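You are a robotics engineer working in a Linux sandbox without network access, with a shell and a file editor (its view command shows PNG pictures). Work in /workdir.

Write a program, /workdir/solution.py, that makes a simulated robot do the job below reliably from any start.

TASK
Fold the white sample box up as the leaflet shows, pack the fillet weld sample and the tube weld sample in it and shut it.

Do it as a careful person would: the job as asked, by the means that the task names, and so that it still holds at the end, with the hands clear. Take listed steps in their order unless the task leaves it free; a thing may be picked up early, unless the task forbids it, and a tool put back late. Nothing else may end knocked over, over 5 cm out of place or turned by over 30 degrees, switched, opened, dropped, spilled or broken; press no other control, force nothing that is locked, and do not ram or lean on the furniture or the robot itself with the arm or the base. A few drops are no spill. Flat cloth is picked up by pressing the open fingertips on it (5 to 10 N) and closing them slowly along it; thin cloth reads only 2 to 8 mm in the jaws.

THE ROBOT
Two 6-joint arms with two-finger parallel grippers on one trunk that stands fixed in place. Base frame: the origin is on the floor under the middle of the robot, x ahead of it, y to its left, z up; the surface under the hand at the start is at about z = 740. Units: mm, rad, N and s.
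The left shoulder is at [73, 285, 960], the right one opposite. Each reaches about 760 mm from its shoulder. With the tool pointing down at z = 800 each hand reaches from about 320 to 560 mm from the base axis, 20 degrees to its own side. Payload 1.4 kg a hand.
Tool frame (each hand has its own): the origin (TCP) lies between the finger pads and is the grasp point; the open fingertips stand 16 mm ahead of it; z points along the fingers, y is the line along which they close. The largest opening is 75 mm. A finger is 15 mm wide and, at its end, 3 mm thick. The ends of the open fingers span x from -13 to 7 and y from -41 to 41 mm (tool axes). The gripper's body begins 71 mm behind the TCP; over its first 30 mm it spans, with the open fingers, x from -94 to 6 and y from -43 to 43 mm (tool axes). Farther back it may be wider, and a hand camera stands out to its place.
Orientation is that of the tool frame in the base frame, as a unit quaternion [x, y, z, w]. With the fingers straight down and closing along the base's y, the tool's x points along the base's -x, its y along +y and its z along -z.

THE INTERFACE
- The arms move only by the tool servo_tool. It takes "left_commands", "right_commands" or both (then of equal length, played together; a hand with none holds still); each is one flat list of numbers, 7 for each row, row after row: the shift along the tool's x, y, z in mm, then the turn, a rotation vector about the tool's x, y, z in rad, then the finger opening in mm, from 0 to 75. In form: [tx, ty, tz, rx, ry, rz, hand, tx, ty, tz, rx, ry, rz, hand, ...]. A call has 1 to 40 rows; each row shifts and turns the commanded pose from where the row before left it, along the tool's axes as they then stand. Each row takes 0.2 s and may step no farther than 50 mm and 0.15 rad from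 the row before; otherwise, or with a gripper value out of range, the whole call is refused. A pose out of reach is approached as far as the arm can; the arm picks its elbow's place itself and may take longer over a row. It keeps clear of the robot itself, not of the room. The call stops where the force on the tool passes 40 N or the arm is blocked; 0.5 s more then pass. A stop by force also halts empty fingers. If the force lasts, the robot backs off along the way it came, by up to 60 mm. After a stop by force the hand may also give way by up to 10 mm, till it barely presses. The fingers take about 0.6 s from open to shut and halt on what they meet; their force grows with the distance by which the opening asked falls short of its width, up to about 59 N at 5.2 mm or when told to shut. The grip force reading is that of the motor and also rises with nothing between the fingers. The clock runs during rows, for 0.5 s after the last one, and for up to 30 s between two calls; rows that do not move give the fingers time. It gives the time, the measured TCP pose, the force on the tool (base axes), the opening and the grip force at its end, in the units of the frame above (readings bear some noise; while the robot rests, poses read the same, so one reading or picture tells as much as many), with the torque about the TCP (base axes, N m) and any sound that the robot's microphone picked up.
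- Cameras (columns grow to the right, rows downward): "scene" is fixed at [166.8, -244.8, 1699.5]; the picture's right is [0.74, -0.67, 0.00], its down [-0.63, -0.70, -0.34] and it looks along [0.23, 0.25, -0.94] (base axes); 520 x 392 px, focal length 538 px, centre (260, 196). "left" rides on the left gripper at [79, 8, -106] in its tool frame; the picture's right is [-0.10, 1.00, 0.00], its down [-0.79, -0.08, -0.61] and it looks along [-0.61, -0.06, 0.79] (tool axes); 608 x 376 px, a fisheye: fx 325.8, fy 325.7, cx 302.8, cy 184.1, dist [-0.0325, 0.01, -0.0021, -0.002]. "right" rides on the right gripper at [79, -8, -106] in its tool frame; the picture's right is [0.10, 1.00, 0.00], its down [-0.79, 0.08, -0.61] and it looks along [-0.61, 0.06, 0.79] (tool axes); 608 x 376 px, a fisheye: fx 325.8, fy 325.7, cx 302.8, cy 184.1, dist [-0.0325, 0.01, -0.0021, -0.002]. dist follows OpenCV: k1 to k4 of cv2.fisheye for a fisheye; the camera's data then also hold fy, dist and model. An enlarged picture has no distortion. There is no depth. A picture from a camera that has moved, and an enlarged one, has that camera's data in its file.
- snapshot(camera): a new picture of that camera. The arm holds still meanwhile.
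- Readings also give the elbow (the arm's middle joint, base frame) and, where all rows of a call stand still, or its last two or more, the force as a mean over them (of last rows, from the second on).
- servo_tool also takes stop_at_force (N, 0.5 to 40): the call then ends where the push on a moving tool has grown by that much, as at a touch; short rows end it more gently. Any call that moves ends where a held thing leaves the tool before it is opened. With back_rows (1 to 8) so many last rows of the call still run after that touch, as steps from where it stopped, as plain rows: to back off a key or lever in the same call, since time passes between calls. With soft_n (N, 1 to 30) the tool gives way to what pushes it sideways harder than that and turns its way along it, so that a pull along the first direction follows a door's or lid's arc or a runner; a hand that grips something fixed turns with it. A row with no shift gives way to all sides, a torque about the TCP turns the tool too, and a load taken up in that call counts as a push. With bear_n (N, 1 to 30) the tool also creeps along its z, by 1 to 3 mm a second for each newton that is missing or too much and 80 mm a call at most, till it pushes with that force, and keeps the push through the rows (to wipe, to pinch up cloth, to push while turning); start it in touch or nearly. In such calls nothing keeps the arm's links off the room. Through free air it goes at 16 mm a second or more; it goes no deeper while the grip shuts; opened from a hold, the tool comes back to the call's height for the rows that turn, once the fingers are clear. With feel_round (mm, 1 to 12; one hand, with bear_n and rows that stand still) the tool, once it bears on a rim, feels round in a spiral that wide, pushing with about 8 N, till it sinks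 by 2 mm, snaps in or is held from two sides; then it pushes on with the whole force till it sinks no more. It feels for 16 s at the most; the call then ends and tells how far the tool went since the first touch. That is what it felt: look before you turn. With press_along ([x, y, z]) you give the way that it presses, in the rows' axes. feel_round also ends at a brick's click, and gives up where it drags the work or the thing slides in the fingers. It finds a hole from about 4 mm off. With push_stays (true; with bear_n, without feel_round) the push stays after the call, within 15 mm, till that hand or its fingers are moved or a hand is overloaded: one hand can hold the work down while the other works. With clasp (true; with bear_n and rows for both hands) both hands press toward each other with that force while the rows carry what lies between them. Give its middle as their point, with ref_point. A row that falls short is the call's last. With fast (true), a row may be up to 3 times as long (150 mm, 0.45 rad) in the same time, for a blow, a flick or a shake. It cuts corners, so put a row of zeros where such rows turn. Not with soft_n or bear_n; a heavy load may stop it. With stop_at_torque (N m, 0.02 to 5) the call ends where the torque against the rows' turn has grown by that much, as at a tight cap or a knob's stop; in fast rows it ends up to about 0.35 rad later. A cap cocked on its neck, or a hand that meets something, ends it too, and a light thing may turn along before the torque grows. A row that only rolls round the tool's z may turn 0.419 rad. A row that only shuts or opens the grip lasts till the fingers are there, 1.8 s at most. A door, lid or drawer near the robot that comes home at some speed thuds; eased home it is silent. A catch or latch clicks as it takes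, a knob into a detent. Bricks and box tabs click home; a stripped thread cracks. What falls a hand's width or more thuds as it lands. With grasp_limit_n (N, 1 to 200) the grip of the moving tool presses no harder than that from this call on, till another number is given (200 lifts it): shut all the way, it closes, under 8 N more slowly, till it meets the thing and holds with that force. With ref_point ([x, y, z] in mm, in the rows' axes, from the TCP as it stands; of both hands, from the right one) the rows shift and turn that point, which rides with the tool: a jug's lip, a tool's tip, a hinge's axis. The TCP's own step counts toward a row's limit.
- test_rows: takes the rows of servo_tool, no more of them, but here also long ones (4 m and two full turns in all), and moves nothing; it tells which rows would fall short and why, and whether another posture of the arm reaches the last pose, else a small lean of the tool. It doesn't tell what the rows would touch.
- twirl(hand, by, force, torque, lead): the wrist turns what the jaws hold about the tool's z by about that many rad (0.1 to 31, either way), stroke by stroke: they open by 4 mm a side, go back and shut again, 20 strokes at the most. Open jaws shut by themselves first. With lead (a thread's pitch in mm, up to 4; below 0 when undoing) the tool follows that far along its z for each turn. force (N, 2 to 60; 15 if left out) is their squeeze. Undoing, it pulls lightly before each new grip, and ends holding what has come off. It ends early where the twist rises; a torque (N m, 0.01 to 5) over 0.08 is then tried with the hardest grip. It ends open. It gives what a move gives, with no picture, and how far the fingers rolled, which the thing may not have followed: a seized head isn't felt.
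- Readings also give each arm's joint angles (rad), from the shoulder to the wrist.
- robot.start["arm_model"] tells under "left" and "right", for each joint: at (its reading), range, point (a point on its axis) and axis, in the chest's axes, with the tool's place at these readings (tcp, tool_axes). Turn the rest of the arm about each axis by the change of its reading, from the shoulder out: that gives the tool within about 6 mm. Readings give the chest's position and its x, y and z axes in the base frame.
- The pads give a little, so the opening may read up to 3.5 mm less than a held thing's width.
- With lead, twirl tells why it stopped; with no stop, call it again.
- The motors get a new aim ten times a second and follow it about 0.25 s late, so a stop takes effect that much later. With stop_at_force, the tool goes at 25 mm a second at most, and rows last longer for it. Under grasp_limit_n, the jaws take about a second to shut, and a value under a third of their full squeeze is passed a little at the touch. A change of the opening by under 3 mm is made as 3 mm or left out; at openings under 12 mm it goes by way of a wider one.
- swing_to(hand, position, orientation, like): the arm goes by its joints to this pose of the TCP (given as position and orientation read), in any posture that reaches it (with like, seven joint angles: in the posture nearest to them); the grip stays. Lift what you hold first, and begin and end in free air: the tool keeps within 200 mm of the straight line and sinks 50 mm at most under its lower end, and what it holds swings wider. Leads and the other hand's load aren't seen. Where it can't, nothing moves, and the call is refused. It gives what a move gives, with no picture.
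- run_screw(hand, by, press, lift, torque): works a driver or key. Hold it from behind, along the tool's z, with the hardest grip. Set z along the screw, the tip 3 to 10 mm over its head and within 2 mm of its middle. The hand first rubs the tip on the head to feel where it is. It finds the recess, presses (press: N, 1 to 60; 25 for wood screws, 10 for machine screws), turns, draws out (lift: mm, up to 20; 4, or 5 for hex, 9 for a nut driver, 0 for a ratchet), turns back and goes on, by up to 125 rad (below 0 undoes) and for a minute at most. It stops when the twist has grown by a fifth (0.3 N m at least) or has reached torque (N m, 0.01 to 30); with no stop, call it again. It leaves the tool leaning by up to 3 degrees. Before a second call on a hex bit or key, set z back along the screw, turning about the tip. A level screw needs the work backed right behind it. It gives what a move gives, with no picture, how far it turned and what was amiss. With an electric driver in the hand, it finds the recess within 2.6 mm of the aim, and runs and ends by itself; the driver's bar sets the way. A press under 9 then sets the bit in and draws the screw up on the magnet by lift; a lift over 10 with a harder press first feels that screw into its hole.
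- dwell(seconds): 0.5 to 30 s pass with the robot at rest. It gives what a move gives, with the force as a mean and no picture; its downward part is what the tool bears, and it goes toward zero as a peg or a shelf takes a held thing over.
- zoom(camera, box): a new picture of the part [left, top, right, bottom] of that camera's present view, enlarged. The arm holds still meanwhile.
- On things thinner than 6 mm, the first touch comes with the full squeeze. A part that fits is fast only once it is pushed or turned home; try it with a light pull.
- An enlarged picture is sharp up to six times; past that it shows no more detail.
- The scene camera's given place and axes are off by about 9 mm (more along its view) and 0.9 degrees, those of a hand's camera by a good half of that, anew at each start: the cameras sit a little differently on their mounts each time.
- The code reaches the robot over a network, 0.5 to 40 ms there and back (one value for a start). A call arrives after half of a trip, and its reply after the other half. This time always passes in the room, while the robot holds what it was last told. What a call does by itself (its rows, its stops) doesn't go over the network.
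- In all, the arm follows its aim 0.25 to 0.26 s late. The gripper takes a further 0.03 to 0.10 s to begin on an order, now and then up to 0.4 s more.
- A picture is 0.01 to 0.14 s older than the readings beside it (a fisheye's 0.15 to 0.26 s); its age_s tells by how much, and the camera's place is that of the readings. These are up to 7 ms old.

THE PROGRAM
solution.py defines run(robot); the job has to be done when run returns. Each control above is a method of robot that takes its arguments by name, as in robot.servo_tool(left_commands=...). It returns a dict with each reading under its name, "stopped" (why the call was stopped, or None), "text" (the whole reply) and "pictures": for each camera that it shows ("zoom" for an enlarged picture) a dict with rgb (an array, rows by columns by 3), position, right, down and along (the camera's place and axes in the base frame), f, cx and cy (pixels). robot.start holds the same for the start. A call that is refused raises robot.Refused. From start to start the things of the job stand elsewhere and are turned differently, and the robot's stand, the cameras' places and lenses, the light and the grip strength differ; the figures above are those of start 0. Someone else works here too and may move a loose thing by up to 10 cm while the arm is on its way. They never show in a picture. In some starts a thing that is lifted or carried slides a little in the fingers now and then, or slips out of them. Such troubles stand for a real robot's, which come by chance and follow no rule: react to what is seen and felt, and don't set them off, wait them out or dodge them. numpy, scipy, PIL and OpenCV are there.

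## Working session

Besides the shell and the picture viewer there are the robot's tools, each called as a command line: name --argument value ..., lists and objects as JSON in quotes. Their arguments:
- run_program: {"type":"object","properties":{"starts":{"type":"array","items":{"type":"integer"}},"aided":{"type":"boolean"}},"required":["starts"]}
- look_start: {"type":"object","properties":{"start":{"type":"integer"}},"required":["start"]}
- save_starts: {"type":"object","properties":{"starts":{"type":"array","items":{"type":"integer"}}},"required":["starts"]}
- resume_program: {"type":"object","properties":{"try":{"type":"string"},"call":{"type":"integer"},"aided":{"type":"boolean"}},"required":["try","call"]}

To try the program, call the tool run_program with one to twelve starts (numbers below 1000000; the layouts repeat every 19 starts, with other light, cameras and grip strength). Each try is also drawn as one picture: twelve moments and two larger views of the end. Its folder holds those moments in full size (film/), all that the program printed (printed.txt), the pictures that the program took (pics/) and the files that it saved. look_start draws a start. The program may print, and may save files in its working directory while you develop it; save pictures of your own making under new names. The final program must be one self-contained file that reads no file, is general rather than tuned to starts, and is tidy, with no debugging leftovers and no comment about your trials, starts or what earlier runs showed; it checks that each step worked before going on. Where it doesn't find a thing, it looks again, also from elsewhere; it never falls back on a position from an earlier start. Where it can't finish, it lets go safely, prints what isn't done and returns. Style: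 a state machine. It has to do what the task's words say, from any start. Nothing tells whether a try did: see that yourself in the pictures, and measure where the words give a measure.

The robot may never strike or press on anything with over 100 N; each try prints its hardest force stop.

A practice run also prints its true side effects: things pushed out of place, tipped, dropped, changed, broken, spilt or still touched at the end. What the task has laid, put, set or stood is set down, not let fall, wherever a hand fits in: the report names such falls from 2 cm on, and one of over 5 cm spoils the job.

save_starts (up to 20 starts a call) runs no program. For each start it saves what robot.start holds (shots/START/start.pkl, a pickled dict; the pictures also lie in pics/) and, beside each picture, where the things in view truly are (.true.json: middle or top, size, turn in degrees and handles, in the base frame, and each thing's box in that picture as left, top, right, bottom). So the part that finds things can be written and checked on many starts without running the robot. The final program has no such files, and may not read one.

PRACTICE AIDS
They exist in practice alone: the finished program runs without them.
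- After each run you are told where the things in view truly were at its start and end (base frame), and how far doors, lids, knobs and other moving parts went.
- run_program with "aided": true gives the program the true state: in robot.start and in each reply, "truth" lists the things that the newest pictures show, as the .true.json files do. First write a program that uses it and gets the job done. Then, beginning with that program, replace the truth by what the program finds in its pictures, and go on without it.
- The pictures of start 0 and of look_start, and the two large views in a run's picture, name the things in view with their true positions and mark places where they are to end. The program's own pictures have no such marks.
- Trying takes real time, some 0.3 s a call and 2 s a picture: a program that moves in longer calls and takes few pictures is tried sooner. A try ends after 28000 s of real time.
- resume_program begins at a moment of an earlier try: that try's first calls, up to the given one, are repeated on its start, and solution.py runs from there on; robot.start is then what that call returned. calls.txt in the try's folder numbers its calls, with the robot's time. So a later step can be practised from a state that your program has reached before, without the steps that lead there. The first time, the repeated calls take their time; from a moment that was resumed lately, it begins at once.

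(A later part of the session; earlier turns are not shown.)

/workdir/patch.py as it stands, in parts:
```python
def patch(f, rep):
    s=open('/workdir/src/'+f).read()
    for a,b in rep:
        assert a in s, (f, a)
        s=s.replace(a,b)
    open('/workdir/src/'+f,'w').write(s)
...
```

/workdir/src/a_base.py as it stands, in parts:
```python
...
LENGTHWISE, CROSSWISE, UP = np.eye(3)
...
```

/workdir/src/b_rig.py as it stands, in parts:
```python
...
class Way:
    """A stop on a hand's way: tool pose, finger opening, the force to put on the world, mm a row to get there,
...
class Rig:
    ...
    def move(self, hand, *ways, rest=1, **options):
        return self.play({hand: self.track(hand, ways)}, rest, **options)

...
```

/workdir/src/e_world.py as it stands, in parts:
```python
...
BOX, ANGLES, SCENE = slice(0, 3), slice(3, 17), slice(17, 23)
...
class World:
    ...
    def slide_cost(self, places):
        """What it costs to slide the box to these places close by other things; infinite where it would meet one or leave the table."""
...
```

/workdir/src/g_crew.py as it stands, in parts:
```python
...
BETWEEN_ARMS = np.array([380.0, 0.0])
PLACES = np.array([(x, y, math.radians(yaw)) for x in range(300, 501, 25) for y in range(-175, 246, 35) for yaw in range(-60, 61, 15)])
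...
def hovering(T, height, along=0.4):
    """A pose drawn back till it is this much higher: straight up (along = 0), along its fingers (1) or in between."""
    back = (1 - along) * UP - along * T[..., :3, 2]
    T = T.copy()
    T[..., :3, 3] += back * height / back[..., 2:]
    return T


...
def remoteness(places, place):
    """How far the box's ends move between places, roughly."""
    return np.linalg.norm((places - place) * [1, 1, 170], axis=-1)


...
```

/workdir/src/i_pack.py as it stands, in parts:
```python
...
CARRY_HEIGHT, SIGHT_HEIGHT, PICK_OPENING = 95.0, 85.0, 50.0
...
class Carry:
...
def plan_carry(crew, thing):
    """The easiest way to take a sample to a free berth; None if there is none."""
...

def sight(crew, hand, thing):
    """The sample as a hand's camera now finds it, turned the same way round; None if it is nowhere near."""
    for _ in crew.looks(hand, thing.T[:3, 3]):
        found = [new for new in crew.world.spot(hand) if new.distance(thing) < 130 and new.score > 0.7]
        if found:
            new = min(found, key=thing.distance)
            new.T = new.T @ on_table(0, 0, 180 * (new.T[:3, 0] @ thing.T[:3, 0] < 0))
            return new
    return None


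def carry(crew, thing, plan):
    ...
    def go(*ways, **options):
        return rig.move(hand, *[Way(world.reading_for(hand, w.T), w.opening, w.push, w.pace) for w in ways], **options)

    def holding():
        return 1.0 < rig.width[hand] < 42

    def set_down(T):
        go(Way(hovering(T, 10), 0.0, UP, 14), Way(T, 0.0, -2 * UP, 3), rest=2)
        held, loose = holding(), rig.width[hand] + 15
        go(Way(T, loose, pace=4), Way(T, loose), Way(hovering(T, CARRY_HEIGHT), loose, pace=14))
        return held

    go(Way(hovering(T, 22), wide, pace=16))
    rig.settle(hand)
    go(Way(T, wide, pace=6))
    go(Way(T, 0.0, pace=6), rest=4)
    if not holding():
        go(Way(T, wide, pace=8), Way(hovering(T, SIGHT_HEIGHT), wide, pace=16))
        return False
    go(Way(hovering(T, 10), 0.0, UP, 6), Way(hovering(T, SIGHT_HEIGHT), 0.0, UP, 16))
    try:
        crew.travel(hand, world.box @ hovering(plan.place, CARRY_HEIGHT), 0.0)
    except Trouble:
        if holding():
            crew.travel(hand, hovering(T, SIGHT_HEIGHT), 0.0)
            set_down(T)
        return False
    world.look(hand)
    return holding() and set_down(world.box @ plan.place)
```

```bash
cd /workdir && cat src/e_table.py; sed -n 448,460p runs/101_start28/calls.txt; grep -l "left the tool" runs/0[789]*/log.txt runs/1*/log.txt | tr '\n' ' '
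```

```text
CELL = 10.0
VOXELS = np.stack(np.meshgrid(np.arange(150, 861, CELL), np.arange(-640, 641, CELL), TABLE + np.arange(0, 301, 25), indexing='ij'), -1)


def on_table(x, y, degrees, height=0.0):
    return pose(about(UP, degrees), (x, y, height))


class Kind:
    """A kind of weld sample: its size, the height of the face that shows, how thick it is where it is gripped, and how far over the table."""

    def __init__(self, name, size, face, thickness, clearance, blots=()):
        self.name, self.size, self.thickness, self.clearance, self.blots = name, np.array(size, float), thickness, clearance, blots
        self.faces = [CUBE * self.size * [0.5, 0.5, 0] + face * UP]
        self.flanks = [CUBE * [*self.size[:2] / 2, face / 2] + face / 2 * UP]


KINDS = [Kind('fillet weld sample', (80, 40, 18), 3.0, 3.0, 6.0, [CUBE * (40, 3, 7.5) + 10.5 * UP]),
         Kind('tube weld sample', (90, 20, 20), 20.0, 20.0, 4.0)]


class Sample:
    """A weld sample that was seen, with its pose and how well its shape fitted."""

    def __init__(self, kind, T, score=0.0):
        self.kind, self.T, self.score = kind, T, score

    def moved(self, T):
        return Sample(self.kind, T @ self.T)

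    def points(self):
        return apply(self.T, np.array([(x, y, 1.0) for x in np.linspace(-0.5, 0.5, 7) for y in (-0.5, 0, 0.5)]) * self.kind.size)

    def distance(self, other):
        return np.linalg.norm(self.T[:2, 3] - other.T[:2, 3])


def steel_evidence(view, card):
    """Above zero where a picture is as blue as the samples' upper faces, which are bluer than card."""
    on_card = (cv2.dilate(card, np.ones((7, 7))) > 0) & (view.usable > 0)
    card_tone = np.percentile(view.pale[on_card], 65) if on_card.any() else 0.0
    return np.clip((view.pale - np.where(on_card, max(card_tone, 0.4) + 0.1, 0.24)) / 0.08, -1, 1)


def spot_samples(view, C, card, steel):
    """The samples that show in a view."""
    found = []
    _, _, stats, centres = cv2.connectedComponentsWithStats((steel * view.usable > 0).astype(np.uint8))
    for area, centre in zip(stats[1:, 4], centres[1:]):
        ray = C[:3, :3] @ view.cam.rays(centre)
        distance = (TABLE + 10 - C[2, 3]) / min(ray[2], -0.01)
        if ray[2] > -0.35 or not 450 < area * distance ** 2 / view.cam.f.prod() / -ray[2] < 5000:
            continue
        for kind in KINDS:
            best = (0, *(C[:2, 3] + distance * ray[:2]), 0.0)
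            for reach, turns, cell in ((26, np.arange(0, 180, 12), 2.0), (6, np.arange(-9, 10, 1.5), 1.0)):
                best = best_places(view, C, steel, kind.faces, np.array(best[1:3]), reach, best[3] + np.radians(turns), cell, 7,
                                   kind.flanks, kind.blots)[0]
            found.append(Sample(kind, pose(p=CARD * sample(card, centre) * UP) @ box_pose(best[1:]), best[0]))
    samples = []
    for new in sorted(found, key=lambda new: -new.score):
        if new.score > 0.6 and all(new.distance(old) > 32 for old in samples):
            samples.append(new)
    return samples


class Table:
    """The table's top and what stands on it: room through which a camera has seen wood is free."""

    def __init__(self):
        self.free = np.zeros(VOXELS.shape[:3], bool)
        self.wood, self.other, self.roomy, self.top, self.taken = np.zeros((5, *VOXELS.shape[:2]), np.uint8)
        self.obstacles, self.walls = np.zeros((0, 3)), (np.zeros((2, 0)), np.zeros(0))

    def carve(self, view, C, known, samples):
        """Takes in a view, in which known marks the box."""
        Q = apply(inv(C), VOXELS)
        uv, known, square = view.cam.pixels(Q), cv2.dilate(known, np.ones((9, 9))) > 0, np.ones((3, 3))

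        def shows(mask, level=slice(None)):
            return (Q[:, :, level, 2] > 40) & (sample(cv2.erode(mask * view.usable, square), uv[:, :, level]) > 0.99)

        free = shows(view.wood | known)
        for thing in samples:
            free[np.linalg.norm(VOXELS[..., :2] - thing.T[:2, 3], axis=-1) < 72] = True
        self.free |= free
        self.roomy |= ndimage.binary_erosion(free[..., 0], square)
        self.wood |= shows(view.wood, 0)
        self.other |= shows(~view.wood & ~known, 0)
        ground = cv2.morphologyEx(self.wood & ~self.other, cv2.MORPH_OPEN, square)
        if ground.any():
            self.top = cv2.fillConvexPoly(0 * ground, cv2.convexHull(cv2.findNonZero(ground)), 1)
        self.taken = cv2.erode(self.top, square, iterations=2) & self.other & ~self.roomy
        footing = cv2.morphologyEx(self.taken * ~self.free[..., 0], cv2.MORPH_OPEN, square)
        blocked = np.logical_and.accumulate(~self.free, -1) & (footing[..., None] > 0)
        skin = blocked & ~ndimage.binary_erosion(blocked, np.ones((5, 5, 1)))
        self.obstacles = VOXELS[::2, ::2][skin[::2, ::2]] + 12 * UP

    def wall_in(self, places):
        """Takes it that a wall stands along each of the table's edges that has all these places well before it."""
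        if self.top.any():
            corners = cv2.approxPolyDP(cv2.convexHull(cv2.findNonZero(self.top)), 2.0, True)[:, 0]
            normals, offsets = half_planes(anticlockwise(VOXELS[corners[:, 1], corners[:, 0], 0, :2]))
            behind = (places[:, :2] @ normals - offsets).min(0) > 40
            self.walls = normals[:, behind], offsets[behind] - CELL

    def wall_gap(self, points):
        return (points[..., :2] @ self.walls[0] - self.walls[1]).min(-1, initial=np.inf)

    def cells(self, points):
        index = np.round((points[..., :2] - VOXELS[0, 0, 0, :2]) / CELL).astype(int)
        return tuple(np.moveaxis(np.clip(index, 0, np.array(self.top.shape) - 1), -1, 0))

    def depth(self, points):
        """How far points are inside the table's edges."""
        return CELL * ndimage.distance_transform_edt(self.top)[self.cells(points)]

    def gap(self, points, samples=()):
        """How far points are from anything that stands on the table, and from these samples."""
        taken = self.taken > 0
        for thing in samples:
            taken[self.cells(thing.points())] = True
        return CELL * ndimage.distance_transform_edt(~taken)[self.cells(points)]
448 835.9 s test_rows
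449 839.4 s servo_tool
450 839.5 s snapshot
451 841.7 s servo_tool
452 842.9 s servo_tool
453 843.8 s servo_tool
454 845.3 s servo_tool
455 847.9 s servo_tool
456 850.1 s servo_tool
457 851.0 s servo_tool
458 851.1 s test_rows
459 853.8 s servo_tool
460 853.8 s snapshot
runs/070_start2/log.txt runs/070_start7/log.txt runs/073_start2/log.txt runs/073_start7/log.txt runs/075_start2/log.txt runs/079_start3/log.txt runs/079_start4/log.txt runs/080_start4/log.txt runs/081_start4/log.txt runs/082_start0/log.txt runs/082_start1/log.txt runs/082_start6/log.txt runs/087_start11/log.txt runs/087_start5/log.txt runs/087_start8/log.txt runs/089_start5/log.txt runs/090_start5/log.txt runs/097_start13/log.txt runs/097_start14/log.txt runs/097_start16/log.txt runs/097_start17/log.txt runs/097_start18/log.txt runs/101_start21/log.txt runs/101_start24/log.txt runs/101_start28/log.txt runs/101_start29/log.txt runs/101_start30/log.txt runs/101_start32/log.txt runs/101_start33/log.txt runs/101_start34/log.txt 
```

```bash
cd /workdir && grep -h -B30 "left the tool" runs/0[789]*/log.txt runs/1*/log.txt | grep -E "STATE|left the tool" | awk '/STATE/{s=$5" "$6" "$7} /left the tool/{print s, $3, $8}' | sort | uniq -c | sort -rn | head -40; cat src/f_plan.py
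```

```text
      2 roll_front   363 3
      2 roll_front   347 3
      2 roll_front   345 3
      1 squash_ear front ear- 371 10
      1 squash_ear front ear+ 245 10
      1 squash_ear back ear- the on
      1 squash_ear back ear- 360 5
      1 squash_ear back ear- 208 9
      1 squash_ear back ear- 183 11
      1 squash_ear back ear+ 182 11
      1 squash_ear back ear+ 179 2
      1 squash_ear back ear+ 176 12
      1 squash_ear back ear+ 148 29
      1 roll_front   the on
      1 roll_front   689 4
      1 roll_front   573 4
      1 roll_front   501 10
      1 roll_front   492 3
      1 roll_front   491 3
      1 roll_front   478 3
      1 roll_front   475 3
      1 roll_front   473 3
      1 roll_front   469 3
      1 roll_front   409 3
      1 roll_front   405 3
      1 roll_front   403 3
      1 roll_front   401 5
      1 roll_front   401 3
      1 roll_front   400 3
      1 roll_front   398 3
      1 roll_front   397 3
      1 roll_front   396 5
      1 roll_front   395 7
      1 roll_front   390 3
      1 roll_front   388 3
      1 roll_front   387 3
      1 roll_front   375 3
      1 roll_front   374 3
      1 roll_front   372 3
      1 roll_front   362 3


# Balls (x, y, z, radius) round one finger and round the gripper in the tool frame, and round the wrist at its knuckle.
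FINGER_BALLS = np.array([(7, -9, 4, 5), (-4, 9, -3, 10), (0, 20, -58, 8), (-36, 16, -46, 9), (-58, 28, -78, 7)], float)
GRIPPER_BALLS = np.array([(x, s * y, z, r) for x, y, z, r in ((-15, 43, -94, 11), (-51, 33, -101, 8), (-98, 30, -74, 11))
                          for s in (1, -1)] + [(-44, 0, -152, 30), (-54, 11, -159, 35), (88, 3, -129, 13), (40, 0, -116, 11)], float)
WRIST_BALLS = np.array([(73, 0, 0, 36), (53, 0, -43, 30), (8, 0, -64, 50)], float)
FOREARM_STOPS, UPPER_ARM_STOPS = np.array([0.2, 0.4, 0.6, 0.8, 1.0]), np.array([0.18, 0.36, 0.54])
RADII = np.concatenate([FINGER_BALLS[:, 3], FINGER_BALLS[:, 3], GRIPPER_BALLS[:, 3], WRIST_BALLS[:, 3], [33, 33, 33, 35, 42, 38, 38, 38]])
PAST_FINGERS, WRIST_TO_ELBOW, TO_ELBOW = slice(2 * len(FINGER_BALLS), None), slice(-13, -3), slice(-3)
LENS = np.array([82.0, 0.0, -116.0])
AMPLE, TRUNK_MARGIN = 25.0, 12.0


def arm_balls(hand, q, opening):
    T, points, axes = arm_at(hand, q)
    shift = np.asarray(opening)[..., None, None] * [0, 0.5, 0] + np.zeros(q.shape[:-1] + (1, 3))
    local = np.concatenate([(FINGER_BALLS[:, :3] + shift) * [1, s, 1] for s in (1, -1)]
                           + [GRIPPER_BALLS[:, :3] * [1, SIDE[hand], 1] + 0 * shift], -2)
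    shoulder, elbow, wrist, knuckle = (points[..., k, None, :] for k in (1, 2, 3, 4))
    ahead = -SIDE[hand] * axes[..., 4, None, :]
    return np.concatenate([local @ np.swapaxes(T[..., :3, :3], -1, -2) + T[..., None, :3, 3],
                           knuckle - WRIST_BALLS[:, :1] * ahead + WRIST_BALLS[:, 2:3] * (knuckle - wrist) / WRIST,
                           wrist + FOREARM_STOPS[:, None] * (elbow - wrist), elbow + UPPER_ARM_STOPS[:, None] * (shoulder - elbow)], -2)


def outside(excess):
    """The distance from a box, given how far a point lies beyond each pair of its faces."""
    return np.linalg.norm(np.maximum(excess, 0), axis=-1) + np.minimum(excess.max(-1), 0)


def trunk_gap(balls):
    platform = outside(np.maximum(PLATFORM[0] - balls, balls - PLATFORM[1]))
    post = outside(np.stack([np.hypot(balls[..., 0] - ROOT[0], np.abs(balls[..., 1]) - ROOT[1]) - 57,
                             np.maximum(balls[..., 2] - 1023, 880 - balls[..., 2])], -1))
    return (np.minimum(platform, post) - RADII)[..., TO_ELBOW].min(-1)


def arms_gap(one, other):
    """The least gap between one arm along its whole way and each pose of the other."""
    a = one.reshape(-1, 3)
    square = dot(a, a) + dot(other, other)[..., None] - 2 * other @ a.T
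    gaps = np.sqrt(np.maximum(square, 0)) - np.tile(RADII, len(a) // len(RADII))
    return (gaps.min(-1) - RADII).min(-1) + 6


def gripper_gap(points, opening):
    """How far points in the tool frame are from the fingers, the gripper's body and its camera."""
    x, y, z = np.moveaxis(points, -1, 0)
    across = np.abs(y) - opening / 2
    back, thick = np.interp(z, (-62, -8, 16), (-75, -24, -13)), np.interp(z, (-62, -8, 16), (33, 9, 3.5))
    finger = np.maximum.reduce([x - 7, 0.8 * (back - x), -across, 0.93 * (across - thick), z - 16, -62 - z])
    body = np.maximum.reduce([x - 7, -94 - x, np.abs(y) - np.maximum(45, opening / 2 + 36), z + 62, -200 - z])
    return np.minimum.reduce([finger, body, np.linalg.norm(points - LENS, axis=-1) - 24])


def panel_points(outline, spacing=9.0):
    low, high = outline.min(0), outline.max(0)
    grid = np.stack(np.meshgrid(*(np.linspace(a, b, 2 + int((b - a) / spacing)) for a, b in zip(low, high))), -1).reshape(-1, 2)
    flat = np.vstack([grid[depth_inside(half_planes(outline), grid) > -0.1], outline])
    return np.column_stack([flat, np.zeros(len(flat))])


PANEL_POINTS = dict(zip(NAMES, map(panel_points, OUTLINES)))


def card_points(angles, but=()):
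    """Points on the panels that stand up from the table, in the box frame."""
    points = np.vstack([apply(T, PANEL_POINTS[name]) for name, T in panel_poses(angles).items() if name not in but])
    return points[points[:, 2] > 6]


def arm_room(world, hand, T):
    """A quick measure of the room that an arm has at poses, by its reach, its joints' ends, the walls and the trunk."""
    q, stretch = world.joints(hand, T)
    room = np.minimum.reduce([4 * stretch, np.degrees(q[:, 2] - FOREARM_BEND) - 5, spare_turn(q),
                              world.table.wall_gap(T[:, :3, 3] - 200 * T[:, :3, 2]) - 50])
    near = (room > 0) & (T[:, 0, 3] < 360)
    room[near] = np.minimum(room[near], trunk_gap(arm_balls(hand, q[near], 30.0)) - TRUNK_MARGIN)
    return room


class Poses:
    """Poses of one hand in the base frame, with how much room the arm has at each."""

    def __init__(self, world, hand, T, opening, push, point=TIP):
        self.hand, self.T, self.opening = hand, T, opening + np.zeros(len(T))
        self.q, stretch = world.joints(hand, T)
        asked = loaded(hand, self.q, push + np.zeros((len(T), 3)), point)
        self.read, self.asked = arm_balls(hand, self.q, self.opening), arm_balls(hand, asked, self.opening)
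        self.true = arm_balls(hand, joints_for(hand, T)[0], self.opening)
        bend = np.minimum(self.q[:, 2], asked[:, 2]) - FOREARM_BEND
        offset = np.linalg.norm(self.asked[:, 0] - self.read[:, 0], axis=1)
        self.room = np.minimum.reduce([4 * stretch, np.degrees(bend) - 5, spare_turn(self.q), spare_turn(asked) + 4,
                                       (MOST_OFFSET + 35 - offset) / 2, np.where(T[:, 2, :3] @ TIP + T[:, 2, 3] > TABLE - 3, np.inf, 0),
                                       np.minimum(trunk_gap(self.read), trunk_gap(self.asked)) - TRUNK_MARGIN,
                                       (self.true[:, :, 2] - RADII - TABLE)[:, PAST_FINGERS].min(1),
                                       (world.table.wall_gap(self.true) - RADII).min(1)])

    def pick(self, index):
        part = copy.copy(self)
        for name, value in vars(self).items():
            setattr(part, name, value if name == 'hand' else value[index])
        return part

    def gap_to(self, points, ease=0.0):
        """The room left to these points of the base frame; ease is added for light things that are meant to be near."""
        if not len(points):
            return np.full(len(self.T), AMPLE)
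        local = (points - self.T[:, None, :3, 3]) @ self.T[:, :3, :3]
        arm, radii = self.true[:, WRIST_TO_ELBOW], RADII[WRIST_TO_ELBOW]
        square = dot(points, points) + dot(arm, arm)[..., None] - 2 * arm @ points.T
        gap = np.minimum(gripper_gap(local, self.opening[:, None]).min(1), (np.sqrt(np.abs(square.min(-1))) - radii).min(1))
        return gap + ease

    def gap_from(self, other):
        """The room between each of these poses and all of the other hand's."""
        return np.minimum(arms_gap(other.asked, self.asked) - 10, arms_gap(other.true, self.true) - 14)


def tightness(room, margin=0.0):
    """What little room costs, the more so with a margin; none at all rules a pose out."""
    return np.where(room > 0, np.maximum(AMPLE + margin - room, 0) ** 2 / AMPLE, np.inf)
```

```bash
cd /workdir && cat src/h_strokes.py; sed -n 283,297p src/g_crew.py
```

```text
CREASE_MOMENT, EAR_MOMENT = 200.0, 75.0  # N mm


def grips(out, leans=((0, 0.0),), slants=((0, 0.0),)):
    """Hands and orientations that close along out: hand, R, the finger on that side, cost.

    With a lean the fingertips lead against out; with a slant they lead sideways."""
    across = cross(out, UP)
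    for hand in HANDS:
        for finger in (1, -1):
            for lean, lean_cost in leans:
                for slant, slant_cost in slants:
                    yield hand, about(across, -lean) @ about(out, slant) @ aim(-UP, finger * out), finger, lean_cost + slant_cost


def both_ways(*pairs):
    return [(0, 0.0)] + [(s * value, cost) for value, cost in pairs for s in (1, -1)]


class Flap:
    """Panels that turn about a crease on the table and are bent as far as top.

    Places to take their edge are (along the crease, from the crease to the edge, cost); spots to hold the box are (x, y, cost).
    Where other card is in the flap's way, these forces press it down at the top."""

    def __init__(self, crease, top, places, spots, forces=()):
        point, axis = PANELS[crease][1:3]
        self.crease, self.top, self.places, self.spots, self.forces = crease, top, places, spots, forces
        self.hinge, self.axis = np.array([*point, CARD / 2]), np.array([*axis, 0.0])
        self.out = cross(UP, self.axis)
        self.panels = [name for name in NAMES if moved_by(crease, name)]

    def turned(self, angle, outward, upward):
        return about(self.axis, angle) @ (outward * self.out + upward * UP)

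    def place(self, along, angle, radius, above=0.0):
        return self.hinge + along * np.abs(self.axis) + self.turned(angle, radius, above)

    def job(self, strokes):
        return Job(strokes, pressing(self.spots), self.panels, [{self.crease: angle} for angle in np.arange(self.top, 0, -25)])

    def lift_job(self, opening=32.0):
        """Gets one finger under the flat edge and takes the flap round.

        One corner of the pad lifts the cut edge a little by friction while the finger rocks, so that its other corner
        stays low and can be turned in under the card."""
        strokes = []
        across = cross(self.out, UP)
        for (hand, upright, finger, _), rock, (along, length, cost) in itertools.product(grips(self.out), (1, -1), self.places):
            def way(angle, radius, above, push, pace, yaw=10, lean=10, slant=0):
                R = about(UP, -rock * yaw) @ about(across, -lean) @ about(self.out, -rock * slant) @ upright
                place = self.place(along, angle, radius, above - CARD / 2) - rock * 4 * R @ upright.T @ across
                return Way(finger_at(place, R, opening, finger), opening, push, pace)

            def flat(reach, height, inward=0.0, upward=0.0, pace=4.0, **turn):
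                return way(0, length + reach, height, self.turned(0, -inward, upward), pace, **turn)

            first, firm = CREASE_MOMENT / length * min(1.0, 7 / length / math.radians(12)), max(4.5, 1.65 * CREASE_MOMENT / length)
            near = [flat(6, 45, slant=10), flat(4.5, 7, pace=15, slant=4)]
            edge = [flat(4.5, 0, 0, -1), flat(-1, 0, 3, -0.7)]
            walk = [flat(-1, 0, 2.5, -2.5), flat(-2, 0, firm, -2), flat(-2, 3, firm, 0, slant=10), flat(-2, 6, firm, first, slant=21),
                    flat(-2, 6, firm, first, slant=21, yaw=-3)]
            up, press, back = self.carry(length, math.degrees(17 / length), lambda *stop: way(*stop, yaw=-2, lean=11, slant=21))
            strokes.append(Stroke(hand, cost, near, edge, walk + up[:1], up[1:4], up[4:], press, back))
        return self.job(strokes)

    def push_job(self, start, opening=32.0):
        """Gets one finger behind a flap that stands off the table and takes it round."""
        strokes = []
        for (hand, R, finger, tilt_cost), (along, length, cost) in itertools.product(
                grips(self.out, ((11, 0.0), (22, 0.5)), both_ways((20, 0.5))), self.places):
            def way(angle, radius, above, push, pace):
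                return Way(finger_at(self.place(along, angle, radius, above - CARD / 2), R, opening, finger), opening, push, pace)

            up, press, back = self.carry(length, start, way)
            behind = [Way(pose(p=12 * self.out + rise * UP) @ up[0].T, opening, pace=12) for rise in (50, 0)]
            strokes.append(Stroke(hand, cost + tilt_cost, behind, up[:2], up[2:], press, back))
        return self.job(strokes)

    def carry(self, length, start, way):
        """The stops that take the flap up from an angle with a finger behind it, those that press it, and those that ease it back.

        The edge sticks to the pad at first, so the finger follows its arc till the flap is steep."""
        def stop(angle, strength, pace, force=0.0):
            radius, under = length - np.interp(angle, (65, 115), (2, 12)), np.interp(angle, (65, 115), (4, 0))
            turn, squeeze = CREASE_MOMENT / radius, np.interp(angle, (24, 65), (max(3.2, 1.65 * CREASE_MOMENT / length), 0))
            push = strength * self.turned(angle, -squeeze, turn) + self.turned(170, 0, force)
            return way(angle, radius - under * math.sin(math.radians(angle)), -under * math.cos(math.radians(angle)), push, pace)

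        top, back = self.top, rest_after(self.top) - 16
        angles = np.union1d(np.arange(start, min(top, 127), 14), np.linspace(min(top, 133), top, 3))
        up = [stop(a, 1.0, 5 if a < 50 else 8, 0.3 * max(0, a - 133) * bool(self.forces)) for a in angles]
        down = [stop(a, 0.6 * (a - back) / (top - back), 14) for a in np.linspace(top, back, 5)[1:]]
        clear = way(back, length + 8, 0, NO_PUSH, 14)
        return up, [stop(top, 0.0, 4, force) for force in self.forces], down + [clear, Way(pose(p=35 * UP) @ clear.T, clear.opening)]

    def nudge_job(self, start):
        """Shut fingers push the standing wall in from outside, so that it rests as upright as its crease lets it."""
        strokes = []
        for hand, (R, cost) in itertools.product(HANDS, zip(HOLD_TURNS[HOLD_COSTS < 1], HOLD_COSTS)):
            def way(angle, gap, force=0.0, rise=0.0, pace=6.0):
                T = against(self.place(0, angle, 22, -CARD / 2), self.turned(angle, 0, -1), R, 0.0, 0, gap)
                return Way(pose(p=rise * UP) @ T, 0.0, -force * self.out, pace)

            ways = [way(start, 14, rise=60), way(start, 14, pace=14), way(91, 0, 1.5), way(91, 0, 3), way(91, 0, 3), way(85, 10),
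                    way(85, 12, rise=60, pace=14)]
            strokes.append(Stroke(hand, cost, ways))
        return Job(strokes, pressing([(x, y, 0.0) for x in (-30, 30) for y in (-40, 0, 40, 180)]), self.panels)


def rest_after(angle):
    """Where a crease comes to rest after it was bent this far."""
    return max(0.57 * (angle - 12), 0.0)


class Ear:
    """An ear on a standing side wall, and finger poses about its crease."""

    def __init__(self, end, side):
        self.name, self.wall = f'{end} ear{side}', 'side' + side
        self.out = np.array([1.0 if side == '+' else -1.0, 0.0, 0.0])
        self.along = np.array([0.0, 1.0 if end == 'back' else -1.0, 0.0])
        self.sign = dot(cross(self.out, self.along), UP)

    def job(self, strokes, angles, *touched):
        spots = [(x, y, abs(y) / 120) for x in (-30, 30) for y in (-170, -50, 0, 50, 180) if y > -80 or angles['front'] < 10]
        return Job(strokes, pressing(spots), [self.name, *touched], [{self.name: a} for a in (45, 90, 135)])

    def turn_job(self, angles, tops=(140, 120, 100)):
        """The fingers take the ear loosely between them and turn with it."""
        strokes, wall, start = [], angles[self.wall], angles[self.name]
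        for hand, finger, (slant, slant_cost), top in itertools.product(HANDS, (1, -1), both_ways((14, 0.5), (28, 2.0)), tops):
            def way(wall, angle, opening=7.0, strength=0.0, height=36.0, pace=8.0):
                T = panel_poses({self.wall: wall, self.name: angle})[self.name]
                place = (76.5 + height) * self.out + (78.2 + 44) * self.along
                R = about(UP, slant) @ aim(-self.out, finger * UP)
                return Way(T @ finger_at(place, R), opening, T[:3, 2] * strength * EAR_MOMENT / 44, pace)

            back = rest_after(top)
            ways = [way(wall, start, 34, height=80), way(wall, start, 34, pace=12), way(87, start, pace=6)]
            ways += [way(88, a, strength=0.7) for a in np.linspace(start + 12, top, 2 + int((top - start) / 22))]
            ways += [way(88, a, strength=0.3, pace=12) for a in np.linspace(top, back, 4)[1:3]]
            ways += [way(87, back, pace=12), way(87, back, 24), way(87, back, 24, height=80, pace=14)]
            strokes.append(Stroke(hand, slant_cost + (max(tops) - top) / 12, ways))
        return self.job(strokes, angles)

    def squash_job(self, angles):
        """One finger goes round behind the half-turned ear and pinches it flat on its wall, so that it springs back square.

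        The finger's leading edge must not hang far over the ear, or it wedges on the ear's top."""
        strokes, start = [], angles[self.name]
        for hand, R, finger, cost in grips(-self.out, slants=both_ways((12, 0.5), (24, 2.0))):
            overhang = math.degrees(math.asin(R[:, 2] @ self.along)) + 25 * (R[:, 0] @ self.along > 0)
            if overhang > 30:
                continue

            def way(angle, gap=0.0, force=0.0, rise=0.0, pace=8.0, wider=0.0):
                T = panel_poses({self.wall: 90, self.name: angle})[self.name]
                place = apply(T, (76.5 + 33) * self.out + (78.2 + 35) * self.along - CARD / 2 * UP)
                pad = apply(against(place, -T[:3, 2], R, 0.0, finger, gap), TIP)
                opening = min(75.0, np.interp(angle, (100, 115, 150), (99, 92, 82)) + wider - pad @ self.out)
                push = force * T[:3, 2] * (1 if angle < 90 else np.abs(self.along))
                return Way(finger_at(pad + rise * UP, R, opening, finger), opening, push, pace)

            flat = finger_at(74.5 * self.out + 42 * self.along + 34 * UP, R)
            arc = [way(a, force=np.interp(a, (start, 130), (0.3, 1.5))) for a in np.linspace(start, 145, 6)]
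            leave = [way(a, gap, pace=10) for a, gap in ((150, 0), (125, 0), (100, 3))] + [way(84, 13, 0, rise, 10, 16) for rise in (0, 50)]
            strokes.append(Stroke(hand, cost + max(overhang - 13, 0) / 2, [way(start, 12, rise=50), way(start, 12, pace=12)] + arc[:2], arc[2:],
                                  [Way(flat, 6.5, pace=4)] + [Way(flat, 6.5)] * 4, leave))
        return self.job(strokes, angles, self.wall)


BACK_EARS, FRONT_EARS = ([Ear(end, side) for side in '+-'] for end in ('back', 'front'))
SIDES = [Flap('side' + name, 158, [(0, 58.5, 0.5), (28, 58.5, 0), (-28, 58.5, 0), (55, 58.5, 1), (-55, 58.5, 1)],
              [(-s * x, y, abs(y) / 40) for x in (5, 35) for y in (-60, -30, 0, 30, 60)], (14, 18, 22, 26)) for name, s in (('+', 1), ('-', -1))]
FRONT = Flap('front', 80, [(0, 120.5, 0), (10, 120.5, 0.5), (-10, 120.5, 0.5)], [(x, y, 0.0) for x in (-25, 0, 25) for y in (-30, 10, 45)])
WINGS = [Flap('wing' + name, 166, [(233, 50.3, 0), (214, 50.3, 0.5), (252, 50.3, 0.5)],
              [(-s * x, y, 0.0) for x in (15, 40) for y in (185, 215, 250, 280)]) for name, s in (('+', 1), ('-', -1))]
TUCK = Flap('flap', 125, [(0, 48.5, 0), (36, 48.5, 0.3), (-36, 48.5, 0.3)], [(x, y, 0.0) for x in (-35, 0, 35) for y in (180, 195)])
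PALM = np.array([-98.0, 0.0, -63.0])


def roll_job(start, curl):
    """One finger takes the front wall up and its inner wall over the ears; the other backs the wall for the pinch.

    The hand is slanted so that its palm then bears on the roll and drives the tabs into their slots."""
    strokes = []
    for hand, R, finger, cost in grips(FRONT.out, both_ways((8, 3.0)), ((22, 0.0), (-22, 0.0))):
        if R[2, 0] < 0:
            continue
        along = 48 * np.sign(R[0, 0])

        def way(y, z, opening, push=NO_PUSH, pace=8.0):
            return Way(finger_at(np.array([along, y, z]), R, opening, -finger), opening, push, pace)

        def bent(wall, inner, force, opening=66.0, off=0.0, rise=0.0, pace=6.0):
            crease = FRONT.place(0, wall, 58.3)
            edge = crease + FRONT.turned(inner, 62, 0) - [0, 7, 9]
            face = crease + FRONT.turned(inner, np.interp(inner, (105, 190, 250), (51, 48, 36)), -1.5 - np.interp(inner, (180, 270), (0, 6.7)))
            _, y, z = edge if inner < 105 else face - [0, 3 * (inner < 170), -4]
            return way(y - off, z + rise, opening or y + 84, [0, force[0], -force[1]], pace)

        def backed(wall, force=0.0, off=0.0, rise=0.0, pace=6.0):
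            place, opening = FRONT.place(along, wall, 58.3, -CARD / 2) + [0, -off, rise - 9], np.interp(wall, (70, 90), (75, 52))
            return Way(finger_at(place, about(LENGTHWISE, 13) @ R, opening, finger), opening, force * CROSSWISE, pace)

        def seated(force, opening):
            return Way(finger_at(np.array([along, -77.5, 21.5]), R), opening, -force * UP, 4, PALM)

        def pinched(opening, lean, force=0.0):
            return Way(finger_at(np.array([along, -75.0, 22.0]), about(LENGTHWISE, lean) @ R), opening, -force * UP, 4)

        over = [bent(start, start + curl, (0, 0), 66, 12, 50), bent(start, start + curl, (0, 0), 66, 12, pace=14)]
        over += [bent(a, a + curl + (a - start) / 4, (a / 55, 0)) for a in np.linspace(start, 85, 6)]
        over += [bent(92, *stop) for stop in ((115, (3, 1)), (135, (2.5, 2.5)), (155, (1.5, 3.3)), (175, (0.3, 3.8))) if stop[0] > 100 + curl]
        down = [bent(90, *stop) for stop in ((192, (0, 4)), (205, (1, 4), 0), (220, (2, 3.5), 0), (235, (2.5, 3), 0), (250, (2.5, 2), 0))]
        if curl > 90:  # The chain is rolled already, so the outer finger takes it up.
            over = [backed(start, off=12, rise=55), backed(start, off=12, pace=12)]
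            over += [backed(a, np.interp(a, (start, 90), (1, 3.8))) for a in np.linspace(start, 90, 5)]
            down = down[1:]
        seat = [seated(27, 0), seated(27, 14)]
        rock = [pinched(22, -2, 3), pinched(0, -2), pinched(0, 13)]
        strokes.append(Stroke(hand, cost, over, down, rock, seat, [seated(0, 13), way(-50, 28, 60.0), way(-50, 100, 66.0, pace=16)]))
    return Job(strokes, pressing([(x, y, 0.0) for x in (-35, 0, 35) for y in (15, 35, 52)]), ROLL + ['side+', 'side-'],
               [{'front': 90, 'top': a, 'inner': 0} for a in (0, 45, 90, 135)])


LID_PANELS = ['back', 'lid', 'wing+', 'wing-', 'flap']
RIM = 62.0
RIM_PUSH = np.array([0.0, 3.0, -14.0])


def on_lid(total, reach, above=0.0):
    """A point that rides on the lid, which has turned this far in all: first with the back wall, then on its own."""
    T = panel_poses({'back': min(total, 90), 'lid': max(total - 90, 0)})['lid']
    return apply(T, [0, 139.8 + reach, above]), T[:3, :3]


def lid_job(strokes, sweep):
    rim = pressing([(x, -78.5, abs(x) / 30) for x in (0, 25, -25)], RIM_PUSH, RIM, HOLD_TURNS[:, 1, 2] > 0.45)
    rim.later = [(0, -38, 58), (0, -30, 30)]
    return Job(strokes, rim, LID_PANELS, sweep)


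def raise_job(top=50.0):
    """Shut fingertips take the lid's far end up by friction, so far that it stays off the table."""
    strokes = []
    for hand, R, _, cost in grips(CROSSWISE, ((40, 0.0), (30, 0.5)), both_ways((8, 1.5))):
        def way(total, reach, above=0.0, inward=0.0, upward=0.0, pace=6.0):
            place, axes = on_lid(total, reach, above)
            return Way(finger_at(place, R), 0.0, axes @ [0, -inward, upward], pace)

        near = [way(0, 198, 70), way(0, 190, 14, pace=15), way(0, 167, 8, pace=8)]
        edge = [way(0, 164, 0, 0, -1), way(0, 156, 0, 2.8, -0.7)]
        walk = [way(0, 156, 0, 3.8, -0.5), way(2, 156, 0, 3.8, 0.5), way(5, 156, 0, 3.4, 1.0)]
        up = [way(a, 156, 0, 3.0, 1.0, 10) for a in np.linspace(12, top, 4)]
        back = [way(top - 14, 156, 0, 1.5, 0, 12), way(top - 28, 156, pace=12), way(top - 30, 180, pace=12), way(top - 18, 195, pace=20)]
        strokes.append(Stroke(hand, cost, near, edge, walk, [], up, [], back))
    return lid_job(strokes, [{'back': top}])


def lid_corner(angles):
    return apply(panel_poses(angles)['lid'], [0, 293, 0])


def close_job(back, lid):
    """Shut fingers get behind the raised lid, take it up by its far edge and push it over the box."""
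    strokes = []
    corner = lid_corner({'back': back, 'lid': lid})
    start = math.degrees(math.atan2(corner[2], corner[1] - 81.5))
    for hand, R, finger, cost in grips(CROSSWISE, ((45, 0.0), (35, 0.5)), both_ways((14, 0.5), (28, 2.0))):
        def under(total, inward, upward, off=(0, 0, 0), pace=12.0):
            place, axes = on_lid(total, 153.2)
            return Way(finger_at(place + off + R @ [0, 9 * finger, 20], R), 0.0, axes @ [0, -inward, upward], pace)

        def behind(total, reach, force, pace=12.0):
            place, axes = on_lid(total, reach, -4.5)
            return Way(finger_at(place, R), 0.0, force * axes[:, 2], pace)

        up = [under(start, 0, 0, (0, 48, 50)), under(start, 0, 0, (0, 30, -2), 16), under(start, 0, 0, (0, 18, -4), 6), under(start, 0.8, 0.5, (0, 0, -4))]
        up += [under(a, np.interp(a, (15, 50), (0.8, 0)), 1.0) for a in np.linspace(start + 8, max(start + 12, 62), 4)]
        if back + lid > 60:
            face = panel_poses({'back': back, 'lid': lid})['lid']
            up = [Way(finger_at(apply(face, [0, 139.8 + reach, -off]), R), 0.0, pace=12) for reach, off in ((150, 45), (120, 20), (120, 4))]
        up += [behind(*stop) for stop in ((78, 128, 1.3), (95, 118, 1.6), (110, 112, 1.6), (125, 105, 1.6), (140, 100, 1.6)) if stop[0] > back + lid + 8]
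        home = [behind(174, 104, 2.5, 6), behind(181, 108, 2.5, 3)]
        strokes.append(Stroke(hand, cost, up, [behind(a, 100, 1.8, 4) for a in (154, 158, 163, 170)], home,
                              [behind(176, 108, 0, 6), Way(pose(p=60 * UP) @ home[-1].T, 0.0)]))
    return lid_job(strokes, [{'back': 90, 'lid': a} for a in (30, 50)])


def tucking(hold, y, z, force=0.0, pace=6.0):
    """The stop at which the hand that held the rim bears on an upright face above it."""
    place = np.array([apply(hold.T, TIP)[0], y, z])
    return Way(against(place, -CROSSWISE, hold.T[:3, :3], 0.0, 0), 0.0, force * CROSSWISE, pace)
        held = inv(world.tool(hand)) @ world.box
        self.rig.move(hand, *[Way(world.reading_for(hand, B @ inv(held)), 0.0, -UP, 14) for B in boxes[1:]], rest=2)
        B = world.tool(hand) @ held
        world.belief.x[BOX] = B[0, 3], B[1, 3], math.atan2(B[1, 0], B[0, 0])
        world.nudged(4.0, 2.0)
        hold.anchor = self.rig.at[hand].copy()
        self.let_go()
        self.inspect(hand)

    def drag(self, place):
        """Slides the flat blank over the table under one hand's fingertips."""
        world, best = self.world, (np.inf, None)
        shift = (place - world.belief.x[BOX]) * [1, 1, 0]
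        self.release()
        for hand in HANDS:
```

```bash
cd /workdir && cp -r src src_bak_102 && cat > p5.py <<'E'
from patch import *
patch('i_pack.py', [
('''def sight(crew, hand, thing):''', '''def packing_place(crew, thing):
    """A place to which the box can be slid and at which a hand can pack a sample; None if there is none."""
    world, home = crew.world, crew.world.belief.x[BOX].copy()
    cost = world.slide_cost(PLACES) + (remoteness(PLACES, home) + remoteness(PLACES, [*BETWEEN_ARMS, 0])) / 40
    tried = np.array([home])
    for place in PLACES[np.argsort(cost)[:np.isfinite(cost).sum()]]:
        if len(tried) < 12 and remoteness(tried, place).min() > 60:
            tried, world.belief.x[BOX] = np.vstack([tried, place]), place
            plan, world.belief.x[BOX] = plan_carry(crew, thing), home
            if plan:
                return place
    return None


def sight(crew, hand, thing):'''),
('''    go(Way(T, wide, pace=6))
    go(Way(T, 0.0, pace=6), rest=4)
    if not holding():
        go(Way(T, wide, pace=8), Way(hovering(T, SIGHT_HEIGHT), wide, pace=16))
        return False
    go(Way(hovering(T, 10), 0.0, UP, 6), Way(hovering(T, SIGHT_HEIGHT), 0.0, UP, 16))
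    try:''', '''    for T in (T, hovering(T, 4)):  # A wide grip is one on the fillet weld's thin plate instead of its web.
        go(Way(rig_pose(), wide, pace=8), Way(T, wide, pace=6))
        go(Way(T, 0.0, pace=6), rest=4)
        if rig.width[hand] < 32:
            break
    if not holding():
        go(Way(T, wide, pace=8), Way(hovering(T, SIGHT_HEIGHT), wide, pace=16))
        return False
    go(Way(hovering(T, 10), 0.0, UP, 6), Way(hovering(T, SIGHT_HEIGHT), 0.0, UP, 16))
    if not holding():
        return False
    try:'''),
])
patch('i_pack.py', [('''        go(Way(rig_pose(), wide, pace=8), Way(T, wide, pace=6))
''', '''        rig.move(hand, Way(rig.goal[hand], wide, pace=8))
        go(Way(T, wide, pace=6))
''')])
E
python3 p5.py; cat patch.py; grep -n "in_box\|packed" src/*.py | grep -v "^src/dev"
```

```text
def patch(f, rep):
    s=open('/workdir/src/'+f).read()
    for a,b in rep:
        assert a in s, (f, a)
        s=s.replace(a,b)
    open('/workdir/src/'+f,'w').write(s)
def between(f, a, b, new):
    s=open('/workdir/src/'+f).read(); i=s.index(a); j=s.index(b,i) if b else len(s)
    open('/workdir/src/'+f,'w').write(s[:i]+new+s[j:])
src/e_world.py:96:        self.loose, self.packed = [], []  # Samples, in the base frame and in the box frame.
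src/e_world.py:115:    def in_box(self, thing):
src/e_world.py:324:        loose = [new for new in found if all(old.moved(self.box).distance(new) > 40 for old in self.packed)]
src/e_world.py:334:        self.loose = [thing for k, thing in enumerate(loose) if thing.score > SURE or k < len(KINDS) - len(self.packed)]
src/g_crew.py:179:        """Points on the standing panels and on what is packed."""
src/g_crew.py:181:        return apply(world.box, np.vstack([card_points({**world.angles, **changes}, but)] + [thing.points() for thing in world.packed]))
src/i_pack.py:25:    def __init__(self, hand, pick, place, packed):
src/i_pack.py:26:        self.hand, self.pick, self.place, self.packed = hand, pick, place, packed
src/i_pack.py:32:    others = [other.moved(world.box) for other in world.packed] + [other for other in world.loose if other is not thing]
src/k_task.py:36:        if len(world.packed) < len(KINDS):
src/k_task.py:143:        thing = min(world.loose[:len(KINDS) - len(world.packed)], key=lambda thing: KINDS.index(thing.kind))
src/k_task.py:159:            world.packed.append(plan.packed)
src/k_task.py:160:            seen = sight(crew, hand, plan.packed.moved(world.box))
src/k_task.py:161:            if seen and seen.distance(plan.packed.moved(world.box)) < 40:
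src/k_task.py:162:                world.packed[-1] = Sample(thing.kind, inv(world.box) @ seen.T)
src/k_task.py:189:            if any(world.in_box(thing) for thing in world.spot(crew.worker)):
src/l_run.py:7:    print(f'Not done: {undone}.' if undone else 'The box is folded, packed and shut.')
```

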